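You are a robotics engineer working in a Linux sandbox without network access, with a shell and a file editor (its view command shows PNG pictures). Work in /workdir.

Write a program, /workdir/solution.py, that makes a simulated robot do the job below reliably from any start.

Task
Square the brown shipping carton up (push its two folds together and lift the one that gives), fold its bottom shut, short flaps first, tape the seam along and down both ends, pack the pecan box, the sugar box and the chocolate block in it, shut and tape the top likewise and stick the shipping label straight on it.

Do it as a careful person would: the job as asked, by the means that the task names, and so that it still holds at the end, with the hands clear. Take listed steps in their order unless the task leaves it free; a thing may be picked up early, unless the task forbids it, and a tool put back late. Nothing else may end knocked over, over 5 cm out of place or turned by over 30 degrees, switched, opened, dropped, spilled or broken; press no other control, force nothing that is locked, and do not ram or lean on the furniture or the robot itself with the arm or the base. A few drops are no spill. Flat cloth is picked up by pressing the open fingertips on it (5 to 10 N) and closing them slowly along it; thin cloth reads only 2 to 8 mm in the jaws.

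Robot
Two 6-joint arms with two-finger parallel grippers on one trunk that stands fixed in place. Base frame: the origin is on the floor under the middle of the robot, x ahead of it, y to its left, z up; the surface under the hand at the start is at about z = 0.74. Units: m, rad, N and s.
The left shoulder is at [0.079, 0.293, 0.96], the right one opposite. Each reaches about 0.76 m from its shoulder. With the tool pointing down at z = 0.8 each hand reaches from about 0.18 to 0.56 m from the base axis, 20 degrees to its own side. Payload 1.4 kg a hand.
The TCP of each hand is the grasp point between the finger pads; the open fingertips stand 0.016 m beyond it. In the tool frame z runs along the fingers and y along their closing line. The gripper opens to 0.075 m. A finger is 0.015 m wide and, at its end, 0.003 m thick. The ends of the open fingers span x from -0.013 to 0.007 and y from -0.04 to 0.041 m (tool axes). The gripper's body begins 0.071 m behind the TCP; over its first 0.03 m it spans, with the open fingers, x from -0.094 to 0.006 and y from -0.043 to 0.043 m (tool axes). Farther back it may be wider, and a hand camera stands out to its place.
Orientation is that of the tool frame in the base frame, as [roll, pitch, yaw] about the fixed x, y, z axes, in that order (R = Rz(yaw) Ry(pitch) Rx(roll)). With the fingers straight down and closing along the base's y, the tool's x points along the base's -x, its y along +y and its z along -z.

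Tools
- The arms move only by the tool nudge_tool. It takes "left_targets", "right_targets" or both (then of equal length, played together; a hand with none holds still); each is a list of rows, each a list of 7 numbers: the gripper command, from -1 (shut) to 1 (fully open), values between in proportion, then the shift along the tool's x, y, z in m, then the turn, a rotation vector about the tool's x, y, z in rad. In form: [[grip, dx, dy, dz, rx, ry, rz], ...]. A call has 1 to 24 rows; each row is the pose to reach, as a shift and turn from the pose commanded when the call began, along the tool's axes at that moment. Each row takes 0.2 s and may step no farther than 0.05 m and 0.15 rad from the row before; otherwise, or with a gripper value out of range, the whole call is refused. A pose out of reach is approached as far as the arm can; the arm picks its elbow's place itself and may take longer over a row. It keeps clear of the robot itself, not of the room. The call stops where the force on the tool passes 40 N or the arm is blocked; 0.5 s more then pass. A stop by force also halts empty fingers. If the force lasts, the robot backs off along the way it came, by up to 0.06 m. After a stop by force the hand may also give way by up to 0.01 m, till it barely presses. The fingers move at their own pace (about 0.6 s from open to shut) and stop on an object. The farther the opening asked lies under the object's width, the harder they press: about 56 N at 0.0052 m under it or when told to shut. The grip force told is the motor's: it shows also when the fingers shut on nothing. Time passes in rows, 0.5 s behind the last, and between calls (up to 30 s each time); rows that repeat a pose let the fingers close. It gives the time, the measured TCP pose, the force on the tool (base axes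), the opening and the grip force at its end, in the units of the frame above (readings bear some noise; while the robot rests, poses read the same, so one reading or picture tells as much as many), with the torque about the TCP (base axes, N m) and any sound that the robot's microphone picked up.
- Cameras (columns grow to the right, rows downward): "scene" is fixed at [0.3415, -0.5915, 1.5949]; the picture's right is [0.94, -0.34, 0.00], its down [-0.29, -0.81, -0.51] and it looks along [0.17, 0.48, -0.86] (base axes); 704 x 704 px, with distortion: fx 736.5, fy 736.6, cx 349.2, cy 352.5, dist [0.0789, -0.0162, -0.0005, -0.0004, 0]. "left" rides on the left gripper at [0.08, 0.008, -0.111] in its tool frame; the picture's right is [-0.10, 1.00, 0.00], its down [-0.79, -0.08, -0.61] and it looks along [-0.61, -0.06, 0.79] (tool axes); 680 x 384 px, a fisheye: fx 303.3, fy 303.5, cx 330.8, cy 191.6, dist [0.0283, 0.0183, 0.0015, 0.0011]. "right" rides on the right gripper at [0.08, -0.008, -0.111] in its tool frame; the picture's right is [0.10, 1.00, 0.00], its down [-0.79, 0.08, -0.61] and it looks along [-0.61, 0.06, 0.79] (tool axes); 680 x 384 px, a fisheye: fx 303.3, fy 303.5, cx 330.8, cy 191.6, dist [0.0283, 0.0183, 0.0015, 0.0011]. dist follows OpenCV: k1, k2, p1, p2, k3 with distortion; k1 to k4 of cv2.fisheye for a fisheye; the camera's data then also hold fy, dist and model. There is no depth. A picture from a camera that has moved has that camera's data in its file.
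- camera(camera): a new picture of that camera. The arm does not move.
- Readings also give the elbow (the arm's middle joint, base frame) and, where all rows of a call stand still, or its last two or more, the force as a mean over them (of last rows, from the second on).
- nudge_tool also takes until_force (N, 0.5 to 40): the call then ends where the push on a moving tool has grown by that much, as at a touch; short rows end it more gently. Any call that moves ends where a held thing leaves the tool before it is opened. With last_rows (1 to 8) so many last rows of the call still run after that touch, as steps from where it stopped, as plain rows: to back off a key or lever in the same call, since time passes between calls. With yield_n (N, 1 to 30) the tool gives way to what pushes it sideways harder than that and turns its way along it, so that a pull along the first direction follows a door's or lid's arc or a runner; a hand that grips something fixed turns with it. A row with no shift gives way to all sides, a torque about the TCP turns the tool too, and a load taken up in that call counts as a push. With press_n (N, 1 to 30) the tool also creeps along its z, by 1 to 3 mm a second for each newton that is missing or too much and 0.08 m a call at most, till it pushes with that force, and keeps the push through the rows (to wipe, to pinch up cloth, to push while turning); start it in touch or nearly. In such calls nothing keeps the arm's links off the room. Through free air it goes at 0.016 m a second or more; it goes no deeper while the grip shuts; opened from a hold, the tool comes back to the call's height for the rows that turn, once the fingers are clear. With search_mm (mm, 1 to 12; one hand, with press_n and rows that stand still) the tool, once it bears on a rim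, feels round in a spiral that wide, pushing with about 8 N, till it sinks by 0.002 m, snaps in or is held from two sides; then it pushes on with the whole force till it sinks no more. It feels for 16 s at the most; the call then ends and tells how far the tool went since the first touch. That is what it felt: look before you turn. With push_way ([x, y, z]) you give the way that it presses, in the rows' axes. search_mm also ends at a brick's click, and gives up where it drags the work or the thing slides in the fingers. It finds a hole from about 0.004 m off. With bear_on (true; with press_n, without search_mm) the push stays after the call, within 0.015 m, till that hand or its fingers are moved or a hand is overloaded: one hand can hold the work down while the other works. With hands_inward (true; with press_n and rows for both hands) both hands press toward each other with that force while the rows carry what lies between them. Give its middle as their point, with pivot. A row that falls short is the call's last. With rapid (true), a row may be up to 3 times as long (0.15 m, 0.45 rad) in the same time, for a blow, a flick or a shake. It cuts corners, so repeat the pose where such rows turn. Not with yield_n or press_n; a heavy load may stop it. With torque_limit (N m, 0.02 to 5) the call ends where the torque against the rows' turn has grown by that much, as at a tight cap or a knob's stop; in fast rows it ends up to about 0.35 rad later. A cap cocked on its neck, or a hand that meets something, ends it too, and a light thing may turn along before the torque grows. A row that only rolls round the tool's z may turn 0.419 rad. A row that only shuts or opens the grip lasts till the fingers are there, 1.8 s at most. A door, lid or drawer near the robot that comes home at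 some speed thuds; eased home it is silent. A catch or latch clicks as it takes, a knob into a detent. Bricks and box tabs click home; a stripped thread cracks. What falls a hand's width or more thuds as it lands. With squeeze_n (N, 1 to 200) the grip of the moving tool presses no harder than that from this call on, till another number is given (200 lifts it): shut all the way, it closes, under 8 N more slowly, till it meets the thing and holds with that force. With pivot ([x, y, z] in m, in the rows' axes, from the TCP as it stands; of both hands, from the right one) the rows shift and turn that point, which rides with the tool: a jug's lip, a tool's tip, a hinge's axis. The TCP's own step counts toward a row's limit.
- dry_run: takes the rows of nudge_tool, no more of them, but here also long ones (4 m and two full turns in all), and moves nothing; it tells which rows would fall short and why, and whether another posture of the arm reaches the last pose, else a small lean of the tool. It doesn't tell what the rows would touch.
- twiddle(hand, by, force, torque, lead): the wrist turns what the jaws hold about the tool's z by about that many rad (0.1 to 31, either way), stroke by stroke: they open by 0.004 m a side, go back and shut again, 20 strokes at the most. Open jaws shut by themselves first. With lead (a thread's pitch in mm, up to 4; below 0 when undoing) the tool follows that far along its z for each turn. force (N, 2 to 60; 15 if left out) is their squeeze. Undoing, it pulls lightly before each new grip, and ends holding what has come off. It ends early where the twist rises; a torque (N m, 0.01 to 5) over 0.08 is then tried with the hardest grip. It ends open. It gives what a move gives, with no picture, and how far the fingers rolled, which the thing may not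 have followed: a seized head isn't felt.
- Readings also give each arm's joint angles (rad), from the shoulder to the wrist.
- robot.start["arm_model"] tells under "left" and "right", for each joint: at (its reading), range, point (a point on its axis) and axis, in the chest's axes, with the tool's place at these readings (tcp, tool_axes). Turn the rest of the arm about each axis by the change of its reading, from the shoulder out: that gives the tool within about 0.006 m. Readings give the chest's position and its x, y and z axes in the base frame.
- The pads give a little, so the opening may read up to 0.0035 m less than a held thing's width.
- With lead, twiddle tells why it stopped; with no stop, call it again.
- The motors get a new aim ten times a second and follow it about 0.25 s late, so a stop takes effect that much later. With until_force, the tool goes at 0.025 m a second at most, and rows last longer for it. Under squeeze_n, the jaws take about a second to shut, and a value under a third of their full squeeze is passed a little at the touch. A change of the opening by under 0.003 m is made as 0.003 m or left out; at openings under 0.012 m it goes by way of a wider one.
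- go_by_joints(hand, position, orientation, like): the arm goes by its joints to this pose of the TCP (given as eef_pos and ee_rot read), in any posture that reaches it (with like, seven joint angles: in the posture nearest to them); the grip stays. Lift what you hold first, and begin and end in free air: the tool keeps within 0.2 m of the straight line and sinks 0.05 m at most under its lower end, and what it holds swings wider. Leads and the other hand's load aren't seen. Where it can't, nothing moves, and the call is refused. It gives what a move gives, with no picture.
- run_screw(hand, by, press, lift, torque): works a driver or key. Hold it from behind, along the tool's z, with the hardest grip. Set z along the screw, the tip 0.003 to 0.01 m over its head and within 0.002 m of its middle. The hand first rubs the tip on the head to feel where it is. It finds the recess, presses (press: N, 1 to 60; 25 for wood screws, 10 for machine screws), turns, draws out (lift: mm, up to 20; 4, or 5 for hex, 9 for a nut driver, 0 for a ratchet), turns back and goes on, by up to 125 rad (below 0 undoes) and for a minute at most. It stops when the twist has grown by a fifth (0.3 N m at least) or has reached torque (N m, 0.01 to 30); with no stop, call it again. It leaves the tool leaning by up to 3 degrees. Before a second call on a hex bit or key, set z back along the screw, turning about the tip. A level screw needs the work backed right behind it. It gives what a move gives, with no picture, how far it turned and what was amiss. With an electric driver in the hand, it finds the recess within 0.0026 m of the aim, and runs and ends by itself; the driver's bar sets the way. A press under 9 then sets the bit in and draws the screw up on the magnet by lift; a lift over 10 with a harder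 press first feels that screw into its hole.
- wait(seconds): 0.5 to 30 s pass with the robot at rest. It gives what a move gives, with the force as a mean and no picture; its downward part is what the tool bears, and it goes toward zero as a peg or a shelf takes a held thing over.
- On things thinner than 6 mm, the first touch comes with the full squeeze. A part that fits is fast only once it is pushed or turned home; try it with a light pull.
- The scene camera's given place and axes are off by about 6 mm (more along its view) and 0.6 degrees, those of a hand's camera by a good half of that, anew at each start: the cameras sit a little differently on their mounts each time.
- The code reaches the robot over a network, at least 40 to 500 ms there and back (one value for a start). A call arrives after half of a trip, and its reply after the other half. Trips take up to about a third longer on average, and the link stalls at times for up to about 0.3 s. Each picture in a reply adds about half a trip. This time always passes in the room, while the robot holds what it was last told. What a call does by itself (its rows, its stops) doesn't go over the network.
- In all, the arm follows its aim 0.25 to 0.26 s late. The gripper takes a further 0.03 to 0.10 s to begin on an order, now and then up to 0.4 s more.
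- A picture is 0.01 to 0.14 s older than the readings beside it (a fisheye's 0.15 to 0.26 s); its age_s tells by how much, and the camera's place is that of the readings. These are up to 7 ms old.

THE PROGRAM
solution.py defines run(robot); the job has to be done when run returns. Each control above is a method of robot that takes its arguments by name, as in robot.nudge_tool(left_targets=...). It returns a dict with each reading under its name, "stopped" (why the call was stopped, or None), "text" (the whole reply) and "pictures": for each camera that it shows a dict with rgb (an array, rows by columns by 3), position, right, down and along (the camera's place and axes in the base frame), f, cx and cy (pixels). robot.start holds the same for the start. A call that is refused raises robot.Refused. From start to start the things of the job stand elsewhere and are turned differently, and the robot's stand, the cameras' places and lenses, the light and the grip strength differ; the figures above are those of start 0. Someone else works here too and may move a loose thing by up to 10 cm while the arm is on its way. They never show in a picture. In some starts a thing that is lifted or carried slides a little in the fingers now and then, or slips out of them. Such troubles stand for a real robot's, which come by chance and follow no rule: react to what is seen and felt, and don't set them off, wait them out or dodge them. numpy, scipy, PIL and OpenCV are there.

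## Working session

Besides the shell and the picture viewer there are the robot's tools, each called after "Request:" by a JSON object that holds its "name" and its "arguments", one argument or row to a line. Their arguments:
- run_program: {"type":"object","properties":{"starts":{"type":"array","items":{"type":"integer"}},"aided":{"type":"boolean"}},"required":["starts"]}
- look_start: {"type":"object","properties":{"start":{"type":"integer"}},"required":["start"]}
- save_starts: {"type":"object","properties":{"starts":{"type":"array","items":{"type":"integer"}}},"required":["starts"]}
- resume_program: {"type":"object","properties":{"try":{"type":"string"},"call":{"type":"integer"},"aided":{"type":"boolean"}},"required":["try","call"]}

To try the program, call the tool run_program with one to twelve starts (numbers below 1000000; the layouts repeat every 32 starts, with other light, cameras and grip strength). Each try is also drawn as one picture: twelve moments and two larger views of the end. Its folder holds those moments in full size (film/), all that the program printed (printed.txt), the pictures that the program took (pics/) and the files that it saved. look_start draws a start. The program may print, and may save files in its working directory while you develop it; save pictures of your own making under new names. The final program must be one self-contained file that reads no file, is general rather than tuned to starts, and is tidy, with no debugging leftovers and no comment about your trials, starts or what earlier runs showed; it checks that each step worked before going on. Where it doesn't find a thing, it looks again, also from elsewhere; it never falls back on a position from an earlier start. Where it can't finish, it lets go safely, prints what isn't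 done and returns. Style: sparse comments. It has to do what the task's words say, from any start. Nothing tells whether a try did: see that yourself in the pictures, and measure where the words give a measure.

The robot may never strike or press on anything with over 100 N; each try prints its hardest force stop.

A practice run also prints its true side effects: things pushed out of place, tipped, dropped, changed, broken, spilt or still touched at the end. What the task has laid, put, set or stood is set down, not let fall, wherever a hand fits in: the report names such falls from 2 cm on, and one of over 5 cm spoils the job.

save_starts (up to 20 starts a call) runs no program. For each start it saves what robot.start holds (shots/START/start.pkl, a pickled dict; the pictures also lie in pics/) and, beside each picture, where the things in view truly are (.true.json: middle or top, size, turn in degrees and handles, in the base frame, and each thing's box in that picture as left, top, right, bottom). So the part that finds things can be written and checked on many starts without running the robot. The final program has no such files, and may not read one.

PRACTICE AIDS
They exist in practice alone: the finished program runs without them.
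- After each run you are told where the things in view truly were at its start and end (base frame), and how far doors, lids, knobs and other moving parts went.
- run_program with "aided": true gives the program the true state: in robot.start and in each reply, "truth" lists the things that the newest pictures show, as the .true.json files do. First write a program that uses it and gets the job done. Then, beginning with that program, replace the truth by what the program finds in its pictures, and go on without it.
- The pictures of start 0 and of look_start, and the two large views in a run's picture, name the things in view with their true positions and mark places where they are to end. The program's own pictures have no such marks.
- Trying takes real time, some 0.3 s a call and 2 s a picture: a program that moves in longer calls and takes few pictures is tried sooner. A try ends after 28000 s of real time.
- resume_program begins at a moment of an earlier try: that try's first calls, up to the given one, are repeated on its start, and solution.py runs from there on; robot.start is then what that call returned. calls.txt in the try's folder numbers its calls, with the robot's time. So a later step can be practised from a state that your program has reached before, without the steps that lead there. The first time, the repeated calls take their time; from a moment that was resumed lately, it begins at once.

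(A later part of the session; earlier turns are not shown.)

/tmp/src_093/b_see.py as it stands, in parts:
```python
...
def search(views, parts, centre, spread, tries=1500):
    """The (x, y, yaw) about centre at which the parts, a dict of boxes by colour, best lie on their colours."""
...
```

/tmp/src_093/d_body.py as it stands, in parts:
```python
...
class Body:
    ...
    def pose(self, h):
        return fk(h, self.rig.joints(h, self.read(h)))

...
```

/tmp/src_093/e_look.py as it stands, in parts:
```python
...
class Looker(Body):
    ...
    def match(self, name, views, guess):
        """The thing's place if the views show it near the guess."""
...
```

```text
truly, at the end (base frame, m): brown shipping carton middle [0.516, -0.044, 0.797], turned 173.0 degrees; shipping label middle [0.399, -0.049, 0.853], turned -34.0 degrees; brown shipping carton front top flap middle [0.518, -0.03, 0.891], turned to 20.8 degrees (shut 90.0, open 0.0); brown shipping carton right top flap middle [0.452, 0.048, 0.85], turned to 88.9 degrees (shut 90.0, open 0.0); brown shipping carton right wall middle [0.412, 0.051, 0.797], turned to 87.6 degrees (shut 90.0, open 0.0); brown shipping carton back top flap middle [0.525, 0.087, 0.878], turned to 53.1 degrees (shut 90.0, open 0.0); brown shipping carton left top flap middle [0.593, 0.028, 0.85], turned to 88.5 degrees (shut 90.0, open 0.0); label feeder middle [0.544, 0.21, 0.777], turned -90.0 degrees; brown shipping carton back wall middle [0.529, 0.119, 0.797], turned to 92.4 degrees (shut 90.0, open 0.0); red tape gun middle [0.485, -0.433, 0.769], turned 73.0 degrees; leaflet middle [0.784, -0.1, 0.873], turned -90.0 degrees
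truly, parts that move: brown shipping carton front bottom flap turns from 90 (shut) to 0 (open) degrees: 0 at the start, -0.8 to 90.4 on the way, 90 at the end; brown shipping carton left bottom flap turns from 90 (shut) to 0 (open) degrees: 0 at the start, 0 to 150.9 on the way, 89.7 at the end; brown shipping carton back bottom flap turns from 90 (shut) to 0 (open) degrees: 0 at the start, -18.8 to 90.3 on the way, 90 at the end; brown shipping carton left wall turns from 90 (shut) to 0 (open) degrees: 2 at the start, 2 to 135 on the way, 87.6 at the end; brown shipping carton back wall turns from 90 (shut) to 0 (open) degrees: 178 at the start, 45 to 178 on the way, 92.4 at the end; brown shipping carton left top flap turns from 90 (shut) to 0 (open) degrees: 0 at the start, -1.6 to 145.7 on the way, 88.5 at the end; brown shipping carton front top flap turns from 90 (shut) to 0 (open) degrees: 0 at the start, -2.6 to 90.3 on the way, 20.8 at the end; brown shipping carton back top flap turns from 90 (shut) to 0 (open) degrees: 0 at the start, -1.4 to 90.3 on the way, 53.1 at the end
56) 0.22 0.5
#779 saw label (542 208 32) e(143 257 -24) 0.03 0.5
#779 saw label (546 203 -2) e(147 252 -58) 0.23 0.4
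stick the label on: the label is not to be seen
#779 work:2013 label:1959 take_label:1910 find:929
Not done: stick the label on; put the tape gun back
                                                                                                                                                                                                                                                                                                                                                                                                                                                                                                                                                                                                                                                                                                                                                                                                                                                                                                                                                                                                                                                                                                                                                                                                                                                                                                                                                                                                                                                                                                                                                                                                                                                                                                                                                                    
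e
[2]
[3]
[4]
[5]
[6]
[7]
[8]
[9]
[10]
FAIL shut and tape the top: the tape does not cover the seam
FAIL shut and tape the top: the tape does not cover the seam
[11]
FAIL stick the label on: stopped in row 6 (right hand): the force on the tool passed its limit at 42 N (the readings are from after the stop); the commanded pose is now the me
FAIL stick the label on: the label is not to be seen
FAIL stick the label on: the label is not to be seen
FAIL stick the label on: the label is not to be seen
calls 786 time 1423 real 2697

start 10: the program ran to its end; ended at 314 s after 189 calls; force stops 0; side effects: none; picture: runs/093_start10/film.png
truly, at the start (base frame, m): brown shipping carton middle [0.402, 0.057, 0.742], turned -82.0 degrees; pecan box middle [0.449, 0.386, 0.762], turned -100.0 degrees; brown shipping carton inside top [0.353, 0.049, 0.823], turned -82.0 degrees; sugar box middle [0.401, -0.325, 0.762], turned -86.0 degrees; chocolate block middle [0.408, 0.248, 0.753], turned 94.0 degrees; shipping label middle [0.607, 0.24, 0.815], turned -110.0 degrees; brown shipping carton back bottom flap middle [0.33, -0.116, 0.751], turned to 0.0 degrees (shut 90.0, open 0.0); brown shipping carton front bottom flap middle [0.306, 0.043, 0.742], turned to 0.0 degrees (shut 90.0, open 0.0); brown shipping carton left bottom flap middle [0.306, 0.073, 0.748], turned to 0.0 degrees (shut 90.0, open 0.0); brown shipping carton right bottom flap middle [0.338, -0.145, 0.745], turned to -0.0 degrees (shut 90.0, open 0.0); brown shipping carton back wall middle [0.425, -0.102, 0.751], turned to 178.0 degrees (shut 90.0, open 0.0); brown shipping carton left wall middle [0.397, 0.086, 0.748], turned to 2.0 degrees (shut 90.0, open 0.0); brown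 shipping carton right wall middle [0.429, -0.132, 0.745], turned to 2.0 degrees (shut 90.0, open 0.0); brown shipping carton left top flap middle [0.489, 0.1, 0.748], turned to 0.0 degrees (shut 90.0, open 0.0); brown shipping carton back top flap middle [0.52, -0.088, 0.751], turned to 0.0 degrees (shut 90.0, open 0.0); brown shipping carton front top flap middle [0.497, 0.071, 0.742], turned to 0.0 degrees (shut 90.0, open 0.0)
truly, at the end (base frame, m): brown shipping carton middle [0.44, -0.106, 0.742], turned -85.0 degrees; pecan box middle [0.449, 0.386, 0.762], turned -100.0 degrees; sugar box middle [0.401, -0.325, 0.762], turned -86.0 degrees; chocolate block middle [0.408, 0.248, 0.753], turned 94.0 degrees; shipping label middle [0.607, 0.24, 0.815], turned -110.0 degrees; brown shipping carton back bottom flap middle [0.35, -0.182, 0.891], turned to 0.1 degrees (shut 90.0, open 0.0); brown shipping carton back wall middle [0.446, -0.172, 0.891], turned to 114.6 degrees (shut 90.0, open 0.0); brown shipping carton right bottom flap middle [0.362, -0.259, 0.816], turned to -0.0 degrees (shut 90.0, open 0.0); brown shipping carton right wall middle [0.454, -0.251, 0.816], turned to 65.4 degrees (shut 90.0, open 0.0); brown shipping carton back top flap middle [0.542, -0.163, 0.891], turned to 0.1 degrees (shut 90.0, open 0.0); brown shipping carton left bottom flap middle [0.341, -0.037, 0.817], turned to -0.0 degrees (shut 90.0, open 0.0); brown shipping carton right top flap middle [0.546, -0.242, 0.816], turned to -0.0 degrees (shut 90.0, open 0.0); brown shipping carton front bottom flap middle [0.344, -0.115, 0.742], turned to 0.1 degrees (shut 90.0, open 0.0); brown shipping carton left wall middle [0.433, -0.028, 0.817], turned to 65.4 degrees (shut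 90.0, open 0.0); brown shipping carton left top flap middle [0.525, -0.019, 0.817], turned to -0.0 degrees (shut 90.0, open 0.0)
truly, parts that move: brown shipping carton back bottom flap turns from 90 (shut) to 0 (open) degrees: 0 at the start, 0 to 0.1 on the way, 0.1 at the end; brown shipping carton front bottom flap turns from 90 (shut) to 0 (open) degrees: 0 at the start, 0 to 0.1 on the way, 0.1 at the end; brown shipping carton left bottom flap turns from 90 (shut) to 0 (open) degrees: 0 at the start, 0 to 0 on the way, -0 at the end; brown shipping carton right bottom flap turns from 90 (shut) to 0 (open) degrees: -0 at the start, -0 to -0 on the way, -0 at the end; brown shipping carton back wall turns from 90 (shut) to 0 (open) degrees: 178 at the start, 45 to 178 on the way, 114.6 at the end; brown shipping carton left wall turns from 90 (shut) to 0 (open) degrees: 2 at the start, 2 to 135 on the way, 65.4 at the end; brown shipping carton right wall turns from 90 (shut) to 0 (open) degrees: 2 at the start, 2 to 135 on the way, 65.4 at the end; brown shipping carton left top flap turns from 90 (shut) to 0 (open) degrees: 0 at the start, 0 to 0 on the way, -0 at the end
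 carton up; stand it bottom up; fold the bottom's short flaps; shut and tape the bottom; turn the carton over; pack the pecan box; pack the sugar box; pack the chocolate block; fold the top's short flaps; shut and tape the top; stick the label on; put the tape gun back
                                                                                                                                                                                                                                                                                                                                                                                                                                                                                                                                                                                                                                                                                                                                                                                                                                                                                                                                                                                                                                                                                                                                                                                                                                                                                                                                                                                                                                                                                                                                                                                                                                                                                                                                                                                                                                                                                                                        
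[0]
[1]
FAIL handling: stopped in row 2 (left hand): the arm was blocked (hand on something outside); the commanded pose is now the measured one
FAIL square the carton up: the carton is not square
FAIL square the carton up: the carton is not square
FAIL square the carton up: the carton is not square
FAIL square the carton up: the carton is not square
calls 189 time 314 real 595

start 11: the program ran to its end; ended at 270 s after 203 calls; force stops 4, the hardest at 40 N; side effects: none; picture: runs/093_start11/film.png
truly, at the start (base frame, m): brown shipping carton middle [0.482, 0.103, 0.742], turned -66.0 degrees; pecan box middle [0.505, 0.355, 0.762], turned -88.0 degrees; brown shipping carton inside top [0.437, 0.083, 0.823], turned -66.0 degrees; sugar box middle [0.373, -0.268, 0.762], turned -101.0 degrees; chocolate block middle [0.41, 0.292, 0.753], turned -95.0 degrees; shipping label middle [0.617, 0.354, 0.815], turned -61.0 degrees; brown shipping carton front bottom flap middle [0.395, 0.063, 0.742], turned to 0.0 degrees (shut 90.0, open 0.0); brown shipping carton left bottom flap middle [0.386, 0.092, 0.748], turned to 0.0 degrees (shut 90.0, open 0.0); brown shipping carton back bottom flap middle [0.461, -0.082, 0.751], turned to 0.0 degrees (shut 90.0, open 0.0); brown shipping carton right bottom flap middle [0.477, -0.108, 0.745], turned to -0.0 degrees (shut 90.0, open 0.0); brown shipping carton left wall middle [0.47, 0.13, 0.748], turned to 2.0 degrees (shut 90.0, open 0.0); brown shipping carton back wall middle [0.548, -0.042, 0.751], turned to 178.0 degrees (shut 90.0, open 0.0); brown shipping carton right wall middle [0.561, -0.07, 0.745], turned to 2.0 degrees (shut 90.0, open 0.0); brown shipping carton left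 top flap middle [0.554, 0.169, 0.748], turned to 0.0 degrees (shut 90.0, open 0.0); brown shipping carton front top flap middle [0.57, 0.143, 0.742], turned to 0.0 degrees (shut 90.0, open 0.0); brown shipping carton back top flap middle [0.636, -0.003, 0.751], turned to 0.0 degrees (shut 90.0, open 0.0)
truly, at the end (base frame, m): brown shipping carton middle [0.436, 0.136, 0.742], turned -88.0 degrees; pecan box middle [0.505, 0.355, 0.762], turned -88.0 degrees; brown shipping carton inside top [0.386, 0.134, 0.823], turned -88.0 degrees; sugar box middle [0.373, -0.268, 0.762], turned -101.0 degrees; chocolate block middle [0.41, 0.292, 0.753], turned -94.0 degrees; shipping label middle [0.617, 0.354, 0.815], turned -61.0 degrees; brown shipping carton left bottom flap middle [0.342, 0.175, 0.787], turned to 0.0 degrees (shut 90.0, open 0.0); brown shipping carton back bottom flap middle [0.344, -0.004, 0.828], turned to 0.2 degrees (shut 90.0, open 0.0); brown shipping carton left wall middle [0.434, 0.178, 0.787], turned to 31.2 degrees (shut 90.0, open 0.0); brown shipping carton right bottom flap middle [0.349, -0.047, 0.783], turned to -0.0 degrees (shut 90.0, open 0.0); brown shipping carton back wall middle [0.44, -0.001, 0.829], turned to 148.8 degrees (shut 90.0, open 0.0); brown shipping carton front bottom flap middle [0.34, 0.133, 0.743], turned to 1.1 degrees (shut 90.0, open 0.0); brown shipping carton right wall middle [0.442, -0.044, 0.784], turned to 31.2 degrees (shut 90.0, open 0.0); brown shipping carton left top flap middle [0.527, 0.181, 0.787], turned to 0.0 degrees (shut 90.0, open 0.0); brown shipping carton back top flap middle [0.537, 0.002, 0.828], turned to 0.2 degrees (shut 90.0, open 0.0); brown shipping carton right top flap middle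 [0.534, -0.04, 0.783], turned to -0.1 degrees (shut 90.0, open 0.0)
truly, parts that move: brown shipping carton front bottom flap turns from 90 (shut) to 0 (open) degrees: 0 at the start, 0 to 1.1 on the way, 1.1 at the end; brown shipping carton left bottom flap turns from 90 (shut) to 0 (open) degrees: 0 at the start, 0 to 0 on the way, 0 at the end; brown shipping carton back bottom flap turns from 90 (shut) to 0 (open) degrees: 0 at the start, 0 to 0.2 on the way, 0.2 at the end; brown shipping carton right bottom flap turns from 90 (shut) to 0 (open) degrees: -0 at the start, -0 to 0.1 on the way, -0 at the end; brown shipping carton left wall turns from 90 (shut) to 0 (open) degrees: 2 at the start, 2 to 78.5 on the way, 31.2 at the end; brown shipping carton back wall turns from 90 (shut) to 0 (open) degrees: 178 at the start, 101.5 to 178 on the way, 148.8 at the end; brown shipping carton right wall turns from 90 (shut) to 0 (open) degrees: 2 at the start, 2 to 78.5 on the way, 31.2 at the end; brown shipping carton left top flap turns from 90 (shut) to 0 (open) degrees: 0 at the start, 0 to 0 on the way, 0 at the end
 carton up; stand it bottom up; fold the bottom's short flaps; shut and tape the bottom; turn the carton over; pack the pecan box; pack the sugar box; pack the chocolate block; fold the top's short flaps; shut and tape the top; stick the label on; put the tape gun back
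                                                                                                                                                                                                                                                                                                                                                                                                                                                                                                                                                                                                                                                                                                                                                                                                                                                                                                                                                                                                                                                                                                                                                                                                                                                                                                                                                                                                                                                                                                                                                                                                                                                                                                                                                                    
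s now the me
FAIL square the carton up: the carton is not square
FAIL handling: stopped in row 4 (left hand): the force on the tool passed its limit at 40 N (the readings are from after the stop); the commanded pose is now the mea
FAIL square the carton up: the carton is not square
FAIL handling: stopped in row 1 (left hand): the force on the tool passed its limit at 40 N (the readings are from after the stop); the commanded pose is now the mea
FAIL square the carton up: the carton is not square
calls 203 time 270 real 521

start 22: the program ran to its end; ended at 1150 s after 696 calls; force stops 1, the hardest at 40 N; side effects: none; picture: runs/093_start22/film.png
truly, at the start (base frame, m): brown shipping carton middle [0.467, -0.053, 0.742], turned -95.0 degrees; pecan box middle [0.478, 0.24, 0.762], turned 94.0 degrees; brown shipping carton inside top [0.417, -0.049, 0.823], turned -95.0 degrees; sugar box middle [0.359, -0.376, 0.762], turned -119.0 degrees; chocolate block middle [0.374, 0.176, 0.753], turned -174.0 degrees; shipping label middle [0.576, 0.154, 0.815], turned -74.0 degrees; brown shipping carton back bottom flap middle [0.357, -0.205, 0.751], turned to 0.0 degrees (shut 90.0, open 0.0); brown shipping carton front bottom flap middle [0.371, -0.045, 0.742], turned to 0.0 degrees (shut 90.0, open 0.0); brown shipping carton left bottom flap middle [0.377, -0.016, 0.748], turned to 0.0 degrees (shut 90.0, open 0.0); brown shipping carton right bottom flap middle [0.359, -0.235, 0.745], turned to -0.0 degrees (shut 90.0, open 0.0); brown shipping carton back wall middle [0.453, -0.213, 0.751], turned to 178.0 degrees (shut 90.0, open 0.0); brown shipping carton left wall middle [0.469, -0.023, 0.748], turned to 2.0 degrees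 (shut 90.0, open 0.0); brown shipping carton right wall middle [0.451, -0.243, 0.745], turned to 2.0 degrees (shut 90.0, open 0.0); label feeder middle [0.601, 0.161, 0.777], turned -74.0 degrees; brown shipping carton back top flap middle [0.549, -0.221, 0.751], turned to 0.0 degrees (shut 90.0, open 0.0); brown shipping carton front top flap middle [0.563, -0.061, 0.742], turned to 0.0 degrees (shut 90.0, open 0.0)
truly, at the end (base frame, m): brown shipping carton middle [0.434, -0.168, 0.797], turned 161.0 degrees; shipping label middle [0.444, -0.067, 0.855], turned -113.0 degrees; red tape gun middle [0.59, -0.482, 0.769], turned -11.0 degrees; brown shipping carton right top flap middle [0.392, -0.065, 0.849], turned to 89.8 degrees (shut 90.0, open 0.0); brown shipping carton back top flap middle [0.469, -0.05, 0.853], turned to 90.0 degrees (shut 90.0, open 0.0); brown shipping carton right wall middle [0.353, -0.053, 0.797], turned to 87.6 degrees (shut 90.0, open 0.0); brown shipping carton back wall middle [0.483, -0.012, 0.797], turned to 92.4 degrees (shut 90.0, open 0.0); label feeder middle [0.601, 0.161, 0.777], turned -74.0 degrees; brown shipping carton front top flap middle [0.448, -0.13, 0.853], turned to 90.1 degrees (shut 90.0, open 0.0); brown shipping carton left top flap middle [0.525, -0.115, 0.849], turned to 89.8 degrees (shut 90.0, open 0.0); brown shipping carton front bottom flap middle [0.448, -0.13, 0.742], turned to 90.0 degrees (shut 90.0, open 0.0); brown shipping carton left wall middle [0.564, -0.127, 0.797], turned to 87.6 degrees (shut 90.0, open 0.0)
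truly, parts that move: brown shipping carton back bottom flap turns from 90 (shut) to 0 (open) degrees: 0 at the start, -8.7 to 90.4 on the way, 90 at the end; brown shipping carton front bottom flap turns from 90 (shut) to 0 (open) degrees: 0 at the start, -0.8 to 90.6 on the way, 90 at the end; brown shipping carton left bottom flap turns from 90 (shut) to 0 (open) degrees: 0 at the start, 0 to 149.3 on the way, 89.7 at the end; brown shipping carton right bottom flap turns from 90 (shut) to 0 (open) degrees: -0 at the start, -0 to 152.3 on the way, 89.7 at the end; brown shipping carton back wall turns from 90 (shut) to 0 (open) degrees: 178 at the start, 45 to 178 on the way, 92.4 at the end; brown shipping carton left wall turns from 90 (shut) to 0 (open) degrees: 2 at the start, 2 to 135 on the way, 87.6 at the end; brown shipping carton right wall turns from 90 (shut) to 0 (open) degrees: 2 at the start, 2 to 135 on the way, 87.6 at the end; brown shipping carton back top flap turns from 90 (shut) to 0 (open) degrees: 0 at the start, -1 to 90.3 on the way, 90 at the end
88 -480 756) F[ 0  0 -1]
#682 saw tape gu (516 -453 42) e(-10 -5 0) 0.88 1.3
#684 saw tape gu (516 -452 43) e(-10 -4 1) 0.74 0.9
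#688 gripped tape gun 0.0219 l(331 161 984) F[ 1 -2  0] r(480 -509 755) F[ 0  0 -1]
#696 saw tape gu (578 -495 -12) e(-12 -13 -1) 0.79 1.5
                                                                                                                                                                                                                                                                                                                                                                                                                                                                                                                                                                                                                                                                                                                                                                                                                                                                                                                                                                                                                                                                                                                                                                                                                                                                                                                                                                                                                                                                                                                                                                                                                                                                                                                                                                    
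 carton up: the carton is not square
[2]
[3]
[4]
SLIP #230 1.7s r(495 -476 835)
FAIL gun: stopped in row 6 (right hand): the held thing left the tool; the commanded pose is now the measured one
[5]
FAIL handling: row 10 (row 10: the arm would meet the other arm; short by 0.006 m and 0.07 rad)
[6]
[7]
[8]
[9]
[10]
[11]
FAIL stick the label on: stopped in row 1 (left hand): the force on the tool passed its limit at 40 N (the readings are from after the stop); the commanded pose is now the mea
[12]
calls 696 time 1150 real 2237

start 19: the program ran to its end; ended at 318 s after 180 calls; force stops 1, the hardest at 40 N; side effects: none; picture: runs/093_start19/film.png
truly, at the start (base frame, m): brown shipping carton middle [0.413, -0.019, 0.742], turned -81.0 degrees; pecan box middle [0.305, 0.321, 0.762], turned 175.0 degrees; brown shipping carton inside top [0.364, -0.027, 0.823], turned -81.0 degrees; sugar box middle [0.26, -0.221, 0.762], turned 91.0 degrees; chocolate block middle [0.365, 0.206, 0.753], turned -107.0 degrees; shipping label middle [0.458, 0.232, 0.815], turned -89.0 degrees; brown shipping carton front bottom flap middle [0.318, -0.034, 0.742], turned to 0.0 degrees (shut 90.0, open 0.0); brown shipping carton left bottom flap middle [0.317, -0.004, 0.748], turned to 0.0 degrees (shut 90.0, open 0.0); brown shipping carton back bottom flap middle [0.343, -0.192, 0.751], turned to 0.0 degrees (shut 90.0, open 0.0); brown shipping carton left wall middle [0.408, 0.011, 0.748], turned to 2.0 degrees (shut 90.0, open 0.0); brown shipping carton right bottom flap middle [0.351, -0.221, 0.745], turned to -0.0 degrees (shut 90.0, open 0.0); brown shipping carton back wall middle [0.438, -0.177, 0.751], turned to 178.0 degrees (shut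 90.0, open 0.0); brown shipping carton right wall middle [0.442, -0.207, 0.745], turned to 2.0 degrees (shut 90.0, open 0.0); label feeder middle [0.484, 0.233, 0.777], turned -89.0 degrees; brown shipping carton left top flap middle [0.5, 0.025, 0.748], turned to 0.0 degrees (shut 90.0, open 0.0); brown shipping carton front top flap middle [0.508, -0.004, 0.742], turned to 0.0 degrees (shut 90.0, open 0.0)
truly, at the end (base frame, m): brown shipping carton middle [0.442, 0.012, 0.742], turned -81.0 degrees; pecan box middle [0.305, 0.321, 0.762], turned 175.0 degrees; brown shipping carton inside top [0.393, 0.004, 0.823], turned -81.0 degrees; sugar box middle [0.26, -0.221, 0.762], turned 91.0 degrees; chocolate block middle [0.365, 0.206, 0.753], turned -107.0 degrees; shipping label middle [0.459, 0.232, 0.815], turned -89.0 degrees; brown shipping carton left bottom flap middle [0.346, 0.028, 0.752], turned to 0.0 degrees (shut 90.0, open 0.0); label feeder middle [0.485, 0.232, 0.777], turned -89.0 degrees; brown shipping carton right bottom flap middle [0.38, -0.19, 0.748], turned to -0.0 degrees (shut 90.0, open 0.0); brown shipping carton back bottom flap middle [0.371, -0.16, 0.758], turned to 0.0 degrees (shut 90.0, open 0.0); brown shipping carton left wall middle [0.437, 0.042, 0.752], turned to 4.3 degrees (shut 90.0, open 0.0); brown shipping carton front bottom flap middle [0.347, -0.003, 0.742], turned to 0.0 degrees (shut 90.0, open 0.0); brown shipping carton right wall middle [0.471, -0.176, 0.748], turned to 4.3 degrees (shut 90.0, open 0.0); brown shipping carton back wall middle [0.467, -0.145, 0.758], turned to 175.7 degrees (shut 90.0, open 0.0); red tape gun middle [0.546, -0.448, 0.769], turned 1.0 degrees; brown shipping carton left top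 flap middle [0.528, 0.057, 0.752], turned to 0.0 degrees (shut 90.0, open 0.0)
truly, parts that move: brown shipping carton front bottom flap turns from 90 (shut) to 0 (open) degrees: 0 at the start, 0 to 0.1 on the way, 0 at the end; brown shipping carton left bottom flap turns from 90 (shut) to 0 (open) degrees: 0 at the start, 0 to 0 on the way, 0 at the end; brown shipping carton back bottom flap turns from 90 (shut) to 0 (open) degrees: 0 at the start, 0 to 0 on the way, 0 at the end; brown shipping carton left wall turns from 90 (shut) to 0 (open) degrees: 2 at the start, 2 to 43.2 on the way, 4.3 at the end; brown shipping carton right bottom flap turns from 90 (shut) to 0 (open) degrees: -0 at the start, -0 to -0 on the way, -0 at the end; brown shipping carton back wall turns from 90 (shut) to 0 (open) degrees: 178 at the start, 136.8 to 178 on the way, 175.7 at the end; brown shipping carton right wall turns from 90 (shut) to 0 (open) degrees: 2 at the start, 2 to 43.2 on the way, 4.3 at the end; brown shipping carton left top flap turns from 90 (shut) to 0 (open) degrees: 0 at the start, 0 to 0 on the way, 0 at the end
 carton up; stand it bottom up; fold the bottom's short flaps; shut and tape the bottom; turn the carton over; pack the pecan box; pack the sugar box; pack the chocolate block; fold the top's short flaps; shut and tape the top; stick the label on; put the tape gun back
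                                                                                                                                                                                                                                                                                                                                                                                                                                                                                                                                                                                                                                                                                                                                                                                                                                                                                                                                                                                                                                                                                                                                                                                                                                                                                                                                                                                                                                                                                                                                                                                                                                                                                                                                                                    
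pose is now the measured one
FAIL square the carton up: the carton is not square
FAIL handling: a fingertip has slid off its fold
FAIL square the carton up: the carton is not square
FAIL handling: a fingertip has slid off its fold
FAIL square the carton up: the carton is not square
FAIL handling: stopped in row 10 (left hand): the force on the tool passed its limit at 40 N (the readings are from after the stop); the commanded pose is now the me
FAIL square the carton up: the carton is not square
calls 180 time 318 real 590
```

```bash
cd /workdir && cat > dev/log.py <<'EOF'
"""log.py RUN_start stage[-stage] [regex to drop]: the printed lines of these stages"""
import sys,re
run,st=sys.argv[1:3]; a,b=(st.split('-')*2)[:2]; drop=sys.argv[3] if len(sys.argv)>3 else r'^#\d+ stroke'; on=False; prev=None
for l in open(f'/workdir/runs/{run}/printed.txt'):
    m=re.match(r'CK (\d+)',l)
    if m: on=int(a)<=int(m[1])<=int(b)
    if l.startswith('    '*10): break
    m=re.search(r'saw k .*\] (\d\.\d\d) ',l) or re.search(r'saw .* (\d\.\d\d) [\d.]+$',l)
    if on and not re.search(drop,l) and not (m and float(m[1])<0.5) and 'Warning' not in l and 'arccos' not in l:
        l=re.sub(r'; the commanded pose.*| \(the readings.*','',l.rstrip()); l=re.sub(' +',' ',l)
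        if l!=prev: print(l[:190])
        prev=l
EOF
for s in 10 11; do echo == $s; python3 dev/log.py 093_start$s 1 | head -48; done
```

```text
== 10
CK 1 call 39 time 52 real 148
#44 saw flat ca (406 -10 10) e(-7 12 2) 0.88 3.1
#44 flat [ 0.406 -0.01 10.313] -> [ 0.4 -0.04 20. ] 0.006
#51 saw flat ca (403 -9 11) e(-10 14 2) 0.86 1.9
#59 saw flat ca (404 -38 23) e(-5 12 2) 0.82 3.5
#59 flat [ 0.404 -0.038 22.556] -> [ 0.4 -0.04 20. ] 0.006
#59 at folds [ 0.398 -0.025 22.556] 0.006
#65 saw k (404 -38 22) sk-87 [-1 0 1 0] 0.96 2.5 | c(409 -49 747) y20 th2
#69 push (2, 8, 3) spare 6 lag [10, 22] l(317 164 738) F[ 5 -7 -18] r(466 -193 741) F[-2 4 -1]
#70 push (8, 22) spare -1 lag [91, 90] l(321 163 740) F[ 10 -20 -17] r(461 -187 762) F[-6 17 -1]
#71 push (33, 18) spare 0 lag [64, 58] l(320 163 739) F[ 8 -15 -17] r(453 -162 832) F[-4 13 -5]
#74 seated l(317 163 738) F[ 5 -9 -16] r(457 -185 763) F[-2 7 -1]
#75 push (17, 15) spare -3 lag [48, 67] l(319 163 739) F[ 7 -13 -16] r(455 -181 774) F[-4 11 -2]
#76 push (22, 18) spare -5 lag [65, 80] l(320 163 739) F[ 8 -16 -17] r(453 -175 792) F[-5 14 -5]
#77 push (30, 18) spare -4 lag [64, 79] l(320 163 739) F[ 8 -16 -17] r(451 -167 812) F[-5 14 -5]
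#78 push (38, 16) spare -2 lag [52, 69] l(319 164 739) F[ 7 -14 -17] r(448 -157 831) F[-4 12 -5]
#79 push (45, 14) spare -2 lag [39, 58] l(318 163 738) F[ 7 -12 -17] r(444 -144 847) F[-3 10 -6]
#80 push (48, 13) spare -10 lag [92, 58] l(334 154 747) F[ 2 -10 6] r(448 -145 856) F[-3 10 -7]
stopped in row 2 (left hand): the arm was blocked (hand on something outside)
#81 handling:1007 square:1258 push_folds:1201 both:1147 move:2080 move:768
#93 saw k (408 -9 18) sk-55 [1 0 1 1] 0.90 2.7 | c(416 -19 788) y16 th33
#93 saw k (408 -5 18) sk-56 [ 0 -2 -1 -2] 0.88 2.6 | c(416 -19 788) y16 th33
square the carton up: the carton is not square
#93 work:2013 square:1262
#100 at folds [ 0.408 -0.01 18.317] -0.003
#105 saw k (409 -5 18) sk-56 [0 0 2 2] 0.96 1.7 | c(416 -19 788) y16 th33
#107 seated l(344 176 737) F[ 3 -5 -8] r(458 -154 829) F[-2 8 -5]
#108 push (38, 16) spare -10 lag [36, 72] l(345 176 739) F[ 4 -10 -9] r(463 -134 850) F[ -2 13 -10]
#109 push (45, 14) spare -12 lag [26, 60] l(345 176 738) F[ 4 -8 -9] r(459 -117 867) F[ -1 10 -11]
#110 push (48, 13) spare -25 lag [69, 60] l(358 169 753) F[ 3 -10 1] r(461 -110 877) F[ -1 9 -13]
#111 push (55, 13) spare -60 lag [53, 56] l(369 157 761) F[ 2 -7 3] r(453 -69 897) F[ 0 6 -13]
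#112 push (65, 11.5) spare -114 lag [2, 36] l(385 134 787) F[-2 2 2] r(430 -37 894) F[ 0 1 -9]
#113 push (75, 10) spare -100 lag [4, 18] l(378 141 780) F[-2 4 3] r(415 -27 889) F[ 1 0 -5]
#114 push (85, 9) spare -82 lag [6, 9] l(373 148 773) F[-3 6 4] r(405 -16 884) F[ 1 1 -3]
#115 push (95, 8.5) spare -78 lag [9, 9] l(370 151 771) F[-5 9 4] r(394 9 882) F[ 1 0 -3]
#119 over 110 l(326 219 822) F[-4 7 1] r(377 53 855) F[ 1 3 -14]
#126 saw k (414 -19 13) sk-21 [ 1 -1 2 1] 0.84 3.4 | c(421 -31 818) y10 th68
square the carton up: the carton is not square
#126 work:2013 square:1262
#133 at folds [ 0.423 -0.054 13.111] 0.012
#138 saw k (415 -17 11) sk-23 [1 0 2 0] 0.82 1.6 | c(421 -31 818) y10 th68
#140 seated l(407 98 783) F[-1 1 1] r(422 -99 871) F[ 1 1 -2]
#141 push (75, 10) spare -94 lag [3, 11] l(405 99 784) F[-2 2 3] r(419 -89 875) F[ 1 1 -2]
#142 push (85, 9) spare -81 lag [5, 12] l(402 107 780) F[-1 2 1] r(415 -68 879) F[ 1 1 -2]
#143 push (95, 8.5) spare -84 lag [9, 7] l(400 108 778) F[-3 5 1] r(410 -34 881) F[ 1 0 -2]
#147 over 111 l(363 180 832) F[-4 7 0] r(395 5 855) F[ 1 3 -14]
#154 saw k (429 -70 10) sk-22 [0 1 2 1] 0.92 3.6 | c(434 -82 817) y8 th66
square the carton up: the carton is not square
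== 11
CK 1 call 39 time 51 real 137
#44 saw flat ca (503 43 26) e(-12 12 2) 0.90 3.3
#44 flat [ 0.503 0.043 25.867] -> [0.46 0. 0. ] 0.009
#51 saw flat ca (503 48 26) e(-12 17 2) 0.76 2.0
#59 saw flat ca (470 0 -3) e(-11 14 2) 0.89 3.4
#59 flat [ 0.47 -0. -2.887] -> [0.46 0. 0. ] 0.009
#59 at folds [ 0.471 0.014 -2.887] 0.012
#65 saw k (472 0 -4) sk-87 [ 0 1 0 -1] 0.99 2.7 | c(481 -14 747) y-4 th2
stopped in row 4 (right hand): the force on the tool passed its limit at 40 N
#69 handling:1007 square:1251 part_walls:1213 push_folds:1201 both:1147 move:2080 move:768
#81 saw k (472 22 -4) sk-87 [ 0 1 -1 0] 1.00 3.5 | c(484 10 747) y-5 th2
square the carton up: the carton is not square
#81 work:2013 square:1262
#93 saw flat ca (472 24 -4) e(-12 14 2) 0.88 3.3
#93 flat [ 0.472 0.024 -3.804] -> [0.46 0. 0. ] 0.009
#99 saw flat ca (472 24 -4) e(-12 15 1) 0.75 2.2
#107 saw flat ca (464 7 2) e(-11 14 2) 0.87 3.1
#107 flat [0.464 0.007 1.893] -> [0.46 0. 0. ] 0.009
#107 at folds [0.464 0.02 1.893] 0.011
#113 saw k (466 8 1) sk-87 [0 0 0 0] 0.97 2.5 | c(475 -6 747) y0 th2
#117 push (2, 8, 3) spare 9 lag [23, 25] l(456 217 738) F[ 1 -4 -9] r(472 -172 745) F[ 0 6 -3]
#118 push (8, 22) spare -1 lag [71, 91] l(456 211 739) F[ 1 -17 -9] r(471 -165 760) F[ 0 19 0]
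#119 push (33, 18) spare 1 lag [53, 61] l(456 213 738) F[ 1 -13 -9] r(471 -140 832) F[ 0 15 -5]
#122 seated l(456 216 738) F[ 1 -6 -9] r(468 -161 764) F[ 0 9 -1]
#123 push (17, 15) spare -3 lag [43, 76] l(456 214 738) F[ 1 -10 -9] r(469 -156 777) F[ 0 13 -2]
#124 push (22, 18) spare -5 lag [54, 90] l(456 213 739) F[ 1 -13 -9] r(469 -150 793) F[ 0 17 -4]
#125 push (30, 18) spare -3 lag [53, 91] l(456 213 738) F[ 1 -12 -9] r(469 -142 813) F[ 0 17 -5]
#126 push (38, 16) spare -3 lag [45, 79] l(456 214 738) F[ 1 -11 -9] r(469 -128 837) F[ 1 15 -7]
#127 push (45, 14) spare -3 lag [37, 66] l(456 215 738) F[ 1 -9 -9] r(469 -113 855) F[ 1 13 -8]
#128 push (48, 13) spare -7 lag [70, 59] l(459 212 743) F[ 0 -12 4] r(470 -106 863) F[ 1 11 -8]
stopped in row 2 (right hand): the force on the tool passed its limit at 40 N
#129 handling:1007 square:1258 push_folds:1201 both:1147 move:2080 move:768
#141 saw k (446 24 2) sk-59 [-1 1 -1 1] 0.91 2.8 | c(457 14 785) y0 th30
#141 saw k (446 25 2) sk-59 [-1 1 -1 1] 0.91 2.8 | c(457 14 785) y0 th30
square the carton up: the carton is not square
#141 work:2013 square:1262
#148 at folds [0.481 0.029 1.997] 0.003
#153 saw k (447 28 1) sk-59 [-1 1 -1 -1] 0.80 1.8 | c(457 14 785) y0 th30
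#155 seated l(473 219 738) F[ 1 -4 -8] r(492 -136 820) F[ 0 9 -5]
stopped in row 4 (left hand): the force on the tool passed its limit at 40 N
#156 handling:1007 square:1258 push_folds:1201 both:1147 move:2080 move:768
#168 saw k (428 47 -2) sk-60 [-1 1 -3 2] 0.89 3.5 | c(439 37 785) y-3 th30
#168 saw k (428 48 -2) sk-60 [ 0 0 -3 1] 0.89 3.6 | c(439 37 785) y-3 th30
square the carton up: the carton is not square
#168 work:2013 square:1262
#175 at folds [ 0.463 0.05 -1.549] 0.001
#180 saw k (429 53 -2) sk-60 [-1 1 -2 1] 0.77 2.1 | c(439 37 785) y-3 th30
#182 seated l(467 242 737) F[ 1 -5 -8] r(462 -116 817) F[ 1 9 -5]
```

```bash
cd /workdir && for s in 19 22; do echo == $s; python3 dev/log.py 093_start$s 1 'work:|is not square' | head -42; done; for s in 0 1 2 3 8 9; do echo == $s; python3 dev/log.py 093_start$s 1-2 'work:|flat|push \((2,|8,|33|17|22|30|38|75|85)|seated' | cut -c1-130; done
```

```text
== 19
CK 1 call 39 time 66 real 158
#44 saw flat ca (408 -105 8) e(-18 -7 -1) 0.88 2.9
#44 flat [ 0.408 -0.105 7.796] -> [ 0.44 -0.12 20. ] -0.002
#51 saw flat ca (407 -103 8) e(-19 -6 0) 0.85 1.9
#59 saw flat ca (442 -123 23) e(-17 -6 0) 0.89 3.6
#59 flat [ 0.442 -0.123 22.655] -> [ 0.44 -0.12 20. ] -0.002
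#59 at folds [ 0.437 -0.11 22.655] 0.004
#65 saw k (448 -122 22) sk-87 [-1 1 -2 -1] 0.95 2.9 | c(459 -116 747) y22 th2
#69 push (2, 8, 3) spare 11 lag [12, 34] l(355 80 739) F[ 4 -7 -14] r(511 -279 743) F[-2 5 -3]
#70 push (8, 22) spare 0 lag [106, 108] l(357 77 741) F[ 10 -20 -15] r(505 -272 759) F[-8 16 -1]
#71 push (33, 18) spare 2 lag [73, 74] l(356 78 740) F[ 8 -15 -14] r(496 -250 831) F[-6 12 -6]
#74 seated l(355 79 739) F[ 5 -9 -14] r(501 -270 762) F[-3 7 -1]
#75 push (17, 15) spare -2 lag [54, 83] l(356 78 740) F[ 7 -13 -15] r(499 -265 774) F[-5 11 -2]
#76 push (22, 18) spare -5 lag [75, 100] l(356 77 741) F[ 8 -16 -15] r(496 -259 791) F[-6 13 -5]
#77 push (30, 18) spare -4 lag [74, 99] l(356 78 740) F[ 8 -16 -15] r(494 -251 812) F[-6 13 -6]
#78 push (38, 16) spare 0 lag [58, 87] l(356 78 740) F[ 7 -14 -15] r(491 -242 830) F[-5 11 -5]
#79 push (45, 14) spare 1 lag [42, 76] l(355 78 740) F[ 7 -12 -15] r(488 -231 846) F[-4 9 -6]
stopped in row 7 (left hand): the arm was blocked (hand on something outside)
#80 handling:1007 square:1258 push_folds:1201 both:1147 move:2080 move:768
#92 saw k (432 -96 22) sk-78 [ 0 0 0 -1] 0.94 2.8 | c(452 -93 759) y22 th10
#99 at folds [ 0.395 -0.097 21.995] -0.002
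#105 saw k (437 -97 22) sk-79 [ 0 1 0 -1] 0.84 1.9 | c(452 -93 759) y22 th10
#107 seated l(314 93 740) F[ 6 -11 -19] r(411 -211 761) F[ 1 -2 1]
#108 push (17, 15) spare -85 lag [59, 16] l(315 92 740) F[ 8 -15 -20] r(387 -187 776) F[ 1 -3 2]
a fingertip has slid off its fold
#108 handling:1007 square:1258 push_folds:1205
#120 saw k (436 -76 10) sk-83 [ 0 1 1 -1] 0.93 3.6 | c(454 -70 752) y10 th5
#127 at folds [ 0.399 -0.068 9.502] -0.02
#132 saw k (439 -75 10) sk-83 [ 0 1 1 -2] 0.89 2.4 | c(454 -70 752) y10 th5
#134 seated l(372 124 752) F[ 3 -10 -15] r(395 -192 767) F[ 1 -2 1]
#135 push (17, 15) spare -86 lag [27, 17] l(373 119 755) F[ 4 -13 -15] r(381 -169 784) F[ 1 -2 1]
a fingertip has slid off its fold
#135 handling:1007 square:1258 push_folds:1205
#147 saw k (451 -171 9) sk-19 [ 0 2 4 -1] 0.52 2.8 | c(454 -67 750) y9 th4
#147 saw k (437 -76 8) sk-83 [ 0 0 1 -1] 0.96 3.8 | c(454 -67 750) y9 th4
#154 at folds [ 0.4 -0.068 8.427] -0.02
#159 saw k (440 -72 9) sk-84 [ 0 1 1 -1] 0.90 2.6 | c(454 -67 750) y9 th4
stopped in row 10 (left hand): the force on the tool passed its limit at 40 N
#161 handling:1007 square:1255 both:1147 move:2080 move:768
#173 saw k (437 -74 8) sk-84 [ 0 -2 0 -1] 0.93 3.6 | c(454 -66 751) y9 th4
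Not done: square the carton up; stand it bottom up; fold the bottom's short flaps; shut and tape the bottom; turn the carton over; pack the pecan box; pack the sugar box; pack the chocolate 
== 22
CK 1 call 39 time 54 real 142
#44 saw flat ca (450 -139 -5) e(-9 -6 -1) 0.97 3.0
#44 flat [ 0.45 -0.139 -5.143] -> [ 0.5 -0.12 10. ] -0.002
#51 saw flat ca (450 -137 -5) e(-10 -4 0) 0.88 2.0
#59 saw flat ca (501 -118 8) e(-9 -6 0) 0.95 2.5
#59 flat [ 0.501 -0.118 8.255] -> [ 0.5 -0.12 10. ] -0.002
#59 at folds [ 0.464 -0.109 8.255] -0.004
#65 saw k (502 -117 8) sk-87 [-1 1 1 0] 0.86 2.1 | c(510 -112 747) y8 th2
#69 push (2, 8, 3) spare 18 lag [19, 41] l(430 87 741) F[ 3 -6 -11] r(492 -307 741) F[-1 8 -3]
#70 push (8, 22) spare -3 lag [72, 98] l(432 82 742) F[ 4 -18 -10] r(459 -292 755) F[ 1 20 -2]
#71 push (33, 18) spare -4 lag [48, 65] l(432 82 741) F[ 3 -14 -10] r(462 -266 830) F[ 1 16 -7]
#74 seated l(431 84 741) F[ 3 -7 -10] r(471 -290 759) F[ 1 9 -2]
#75 push (17, 15) spare -5 lag [35, 74] l(432 83 741) F[ 3 -11 -10] r(470 -284 772) F[ 0 13 -2]
#76 push (22, 18) spare -7 lag [49, 88] l(432 82 742) F[ 4 -14 -10] r(469 -279 788) F[ 0 16 -5]
#77 push (30, 18) spare -6 lag [48, 87] l(432 82 741) F[ 4 -14 -10] r(468 -270 808) F[ 0 16 -6]
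#78 push (38, 16) spare -3 lag [37, 78] l(432 83 741) F[ 3 -12 -10] r(468 -261 828) F[ 0 14 -7]
#79 push (45, 14) spare -3 lag [27, 66] l(432 83 741) F[ 3 -10 -10] r(468 -248 845) F[ 0 12 -7]
#80 push (48, 13) spare -10 lag [86, 61] l(439 77 747) F[ 2 -11 2] r(477 -241 854) F[ 0 10 -7]
#81 push (55, 13) spare -33 lag [70, 63] l(458 45 766) F[ 2 -11 0] r(491 -238 877) F[ 0 8 -10]
#82 push (65, 11.5) spare -117 lag [18, 7] l(467 -24 794) F[ 0 -3 1] r(464 -217 861) F[ 0 1 -1]
#83 push (75, 10) spare -103 lag [18, 7] l(469 -53 791) F[ 0 -2 1] r(467 -239 865) F[0 1 0]
#84 push (85, 9) spare -90 lag [20, 9] l(471 -85 788) F[ 1 -3 1] r(470 -260 867) F[0 1 1]
#85 push (95, 8.5) spare -79 lag [20, 12] l(472 -100 785) F[ 1 -3 1] r(471 -260 869) F[0 2 0]
#89 over 121 l(435 -15 826) F[ 0 -1 1] r(465 -233 832) F[ 0 2 -6]
#96 saw k (502 -209 -1) sk-8 [ 2 2 -1 1] 0.94 3.0 | c(513 -202 823) y-1 th81
#103 at folds [ 0.466 -0.263 -1.4 ] -0.007
#108 saw k (503 -207 -1) sk-8 [ 4 2 1 -2] 0.88 1.9 | c(513 -202 823) y-1 th81
#110 seated l(477 -103 779) F[ 0 -2 2] r(455 -279 873) F[ 0 2 -1]
#111 push (85, 9) spare -84 lag [18, 10] l(476 -103 780) F[0 0 2] r(455 -276 875) F[ 0 1 -1]
#112 push (95, 8.5) spare -75 lag [12, 13] l(477 -96 783) F[ 0 -2 1] r(457 -255 875) F[ 0 2 -1]
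#116 over 116 l(457 -5 825) F[ 0 -2 0] r(449 -222 831) F[ 0 3 -6]
#123 saw k (497 -198 -5) sk2 [3 3 0 1] 0.95 2.7 | c(507 -191 824) y-4 th92
== 0
CK 1 call 39 time 53 real 129
#72 at folds [ 0.42 -0.086 20.496] 0.01
#78 saw k (425 -99 21) sk-87 [ 2 0 -1 0] 0.90 2.8 | c(417 -92 747) y21 th2
#92 push (45, 14) spare 0 lag [42, 63] l(346 106 739) F[ 7 -13 -17] r(462 -209 843) F[-3 10 -5]
#93 push (48, 13) spare -7 lag [108, 62] l(354 95 745) F[ 5 -11 3] r(466 -208 854) F[-3 9 -6]
#94 push (55, 13) spare -18 lag [97, 67] l(375 70 758) F[ 6 -13 -2] r(474 -212 872) F[-3 9 -9]
#95 push (65, 11.5) spare -98 lag [38, 29] l(409 3 790) F[ 1 -4 2] r(457 -198 875) F[-1 3 -7]
#98 push (95, 8.5) spare -94 lag [19, 7] l(435 -79 794) F[ 1 -2 1] r(455 -227 869) F[ 0 1 -1]
#102 over 121 l(371 -2 825) F[0 0 2] r(444 -204 833) F[-1 3 -6]
#109 saw k (440 -171 18) sk-3 [0 2 0 1] 0.92 3.3 | c(433 -161 824) y18 th87
CK 2 call 109 time 183 real 352
#114 saw k (440 -170 18) sk-3 [ 0 2 1 -2] 0.93 2.4 | c(433 -161 824) y18 th87
#118 lugged l(496 -36 984) F[ 0 -1 -2] r(281 -329 1010) F[0 0 0]
#126 saw k (408 -37 11) sk-4 [ 2 2 1 -3] 0.92 3.6 | c(402 -29 876) y11 th84 bb-4
== 1
CK 1 call 39 time 60 real 159
#59 at folds [ 0.386 -0.069 8.807] 0.004
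#65 saw k (425 -79 9) sk-87 [-1 0 1 0] 0.82 2.8 | c(434 -76 747) y9 th2
#79 push (45, 14) spare -4 lag [30, 52] l(351 128 738) F[ 3 -11 -11] r(411 -196 849) F[-2 10 -5]
#80 push (48, 13) spare -13 lag [80, 51] l(355 117 747) F[ 3 -11 3] r(417 -192 859) F[-1 9 -7]
#81 push (55, 13) spare -55 lag [55, 47] l(373 73 767) F[ 2 -8 2] r(423 -183 878) F[-1 6 -9]
#82 push (65, 11.5) spare -107 lag [18, 5] l(390 19 788) F[ 0 -2 1] r(394 -182 865) F[0 1 0]
#85 push (95, 8.5) spare -71 lag [18, 10] l(396 -59 781) F[ 0 -2 2] r(402 -222 877) F[0 1 0]
#89 over 114 l(358 24 823) F[ 1 -2 1] r(389 -183 831) F[-1 3 -4]
#96 saw k (438 -135 3) sk-3 [1 2 0 0] 0.93 3.9 | c(448 -131 824) y3 th87
CK 2 call 96 time 176 real 360
#101 saw k (439 -136 3) sk-3 [ 0 1 -1 -2] 0.91 2.9 | c(448 -131 824) y3 th87
#105 lugged l(492 -37 985) F[ 0 -1 -2] r(268 -311 1010) F[0 0 0]
#113 saw k (403 -31 11) sk-7 [ 2 2 2 -4] 0.92 3.3 | c(412 -29 876) y11 th82 bb-4
== 2
CK 1 call 39 time 56 real 146
#72 at folds [ 0.366 0.028 10.34 ] 0.01
#78 saw k (403 19 10) sk-87 [ 1 0 -1 1] 0.82 3.6 | c(411 21 747) y10 th2
#92 push (45, 14) spare -4 lag [25, 57] l(327 223 740) F[ 4 -12 -13] r(394 -101 848) F[-2 11 -4]
#93 push (48, 13) spare -11 lag [58, 51] l(329 215 746) F[ 3 -12 2] r(399 -95 859) F[-2 10 -6]
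#94 push (55, 13) spare -60 lag [35, 33] l(348 170 761) F[ 1 -6 3] r(398 -77 876) F[-1 6 -7]
#95 push (65, 11.5) spare -91 lag [14, 6] l(361 127 775) F[ 1 -3 1] r(384 -80 872) F[ 0 1 -1]
#98 push (95, 8.5) spare -64 lag [13, 8] l(375 44 771) F[ 1 -2 1] r(390 -119 880) F[-1 1 -1]
#102 over 112 l(336 123 819) F[ 0 -1 0] r(376 -76 836) F[-1 3 -7]
#109 saw k (428 -38 3) sk-1 [2 2 0 0] 0.96 3.5 | c(435 -37 824) y2 th88
CK 2 call 109 time 187 real 373
#114 saw k (427 -36 3) sk-2 [ 2 2 1 -3] 0.94 2.8 | c(435 -37 824) y2 th88
#118 lugged l(486 -37 981) F[ 1 -1 -2] r(298 -249 1009) F[0 0 1]
#126 saw k (406 -36 11) sk-4 [2 1 0 1] 0.89 3.8 | c(412 -36 876) y10 th85
== 3
CK 1 call 39 time 58 real 130
#59 at folds [ 0.392 -0.03 11.559] 0.009
#65 saw k (432 -39 12) sk-87 [-1 0 1 0] 0.91 2.7 | c(427 -37 747) y11 th2
#79 push (45, 14) spare -3 lag [31, 52] l(346 167 738) F[ 4 -12 -14] r(419 -156 847) F[-2 11 -5]
#80 push (48, 13) spare -13 lag [75, 51] l(352 154 745) F[ 3 -10 5] r(427 -151 862) F[-1 9 -8]
#81 push (55, 13) spare -55 lag [52, 42] l(373 112 763) F[ 1 -7 3] r(429 -140 876) F[-1 6 -8]
#82 push (65, 11.5) spare -103 lag [17, 6] l(390 61 784) F[ 0 -2 1] r(408 -140 867) F[-1 1 -1]
#85 push (95, 8.5) spare -72 lag [18, 8] l(401 -19 778) F[ 1 -2 1] r(414 -179 877) F[ 0 1 -1]
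#89 over 115 l(356 61 820) F[0 0 2] r(399 -144 832) F[-1 3 -5]
#96 saw k (444 -95 5) sk-3 [ 2 1 -1 -1] 0.99 3.0 | c(442 -95 823) y4 th86
CK 2 call 96 time 171 real 319
#101 saw k (444 -95 5) sk-3 [ 3 2 1 -3] 0.92 2.0 | c(442 -95 823) y4 th86
#105 lugged l(493 -39 985) F[ 0 0 -2] r(325 -307 1009) F[0 0 1]
#113 saw k (404 -37 11) sk-8 [ 2 1 2 -4] 0.93 3.2 | c(402 -36 876) y10 th80 bb-4
== 8
CK 1 call 39 time 59 real 150
#72 at folds [ 0.421 0.035 12.132] 0.004
#78 saw k (425 22 12) sk-87 [ 2 0 -1 0] 0.87 2.9 | c(427 20 747) y12 th2
#92 push (45, 14) spare -2 lag [27, 63] l(375 229 738) F[ 4 -10 -11] r(450 -93 850) F[-2 11 -6]
#93 push (48, 13) spare -8 lag [62, 59] l(382 223 746) F[ 3 -12 2] r(453 -89 859) F[-2 10 -7]
#94 push (55, 13) spare -20 lag [57, 59] l(395 196 753) F[ 3 -11 2] r(463 -88 880) F[-1 9 -9]
#95 push (65, 11.5) spare -95 lag [16, 12] l(412 132 775) F[ 0 -2 2] r(440 -71 872) F[ 0 1 -3]
#98 push (95, 8.5) spare -69 lag [12, 9] l(432 50 773) F[ 0 -2 1] r(447 -110 877) F[ 0 1 -1]
#102 over 115 l(391 134 819) F[ 1 -5 -1] r(432 -81 834) F[ 0 3 -6]
#109 saw k (438 -47 6) sk-6 [1 1 0 0] 0.97 3.9 | c(439 -47 823) y5 th83
CK 2 call 109 time 198 real 387
#114 saw k (437 -46 6) sk-6 [ 2 2 1 -2] 0.95 2.5 | c(439 -47 823) y5 th83
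#118 lugged l(497 -30 986) F[ 0 0 -1] r(321 -247 1010) F[0 0 1]
#126 saw k (416 -22 10) sk-12 [ 1 1 1 -4] 0.92 3.7 | c(418 -23 876) y9 th76 bb-4
== 9
CK 1 call 39 time 62 real 156
#59 at folds [ 0.373 -0.08 -0.472] -0.002
#65 saw k (408 -95 0) sk-87 [-1 -1 1 1] 0.92 2.6 | c(402 -95 747) y0 th2
#78 push (45, 14) spare -1 lag [25, 54] l(375 115 742) F[ 1 -11 -11] r(373 -218 848) F[ 1 12 -6]
#79 push (48, 13) spare -4 lag [70, 50] l(377 112 747) F[ 1 -13 1] r(374 -215 853) F[ 0 11 -5]
#80 push (55, 13) spare -12 lag [68, 46] l(387 87 755) F[ 0 -14 0] r(380 -217 871) F[ 1 10 -9]
#81 push (65, 11.5) spare -25 lag [53, 40] l(388 45 759) F[ 0 -10 1] r(392 -220 892) F[ 1 7 -11]
#84 push (95, 8.5) spare -71 lag [14, 14] l(384 -71 777) F[ 0 -2 2] r(381 -224 888) F[-1 0 -3]
#88 over 106 l(361 19 819) F[ 0 -1 2] r(365 -174 853) F[ 0 4 -13]
#95 saw k (422 -213 -7) sk-13 [ 1 1 -1 0] 0.93 3.6 | c(416 -212 822) y-8 th75
square the carton up: the carton is not square
#102 at folds [ 0.451 -0.264 -7.291] -0.009
#107 saw k (423 -211 -8) sk-12 [1 1 1 1] 0.81 1.6 | c(416 -212 822) y-8 th75
#111 push (95, 8.5) spare -76 lag [12, 8] l(477 -99 779) F[ 0 -2 1] r(446 -252 876) F[0 1 0]
#115 over 115 l(470 -10 826) F[-1 0 1] r(445 -220 841) F[ 1 3 -9]
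#122 saw k (418 -200 -7) sk3 [ 2 2 -1 0] 0.90 3.2 | c(412 -201 824) y-7 th92
CK 2 call 122 time 241 real 443
#127 saw k (418 -198 -7) sk4 [ 3 2 -1 -2] 0.90 2.6 | c(412 -201 824) y-7 th92
#131 lugged l(494 -39 984) F[ 0 0 -2] r(231 -377 943) F[0 0 1]
#139 saw k (412 -37 11) sk-2 [ 2 2 -1 -3] 0.91 3.6 | c(406 -36 876) y10 th87 bb-4
```

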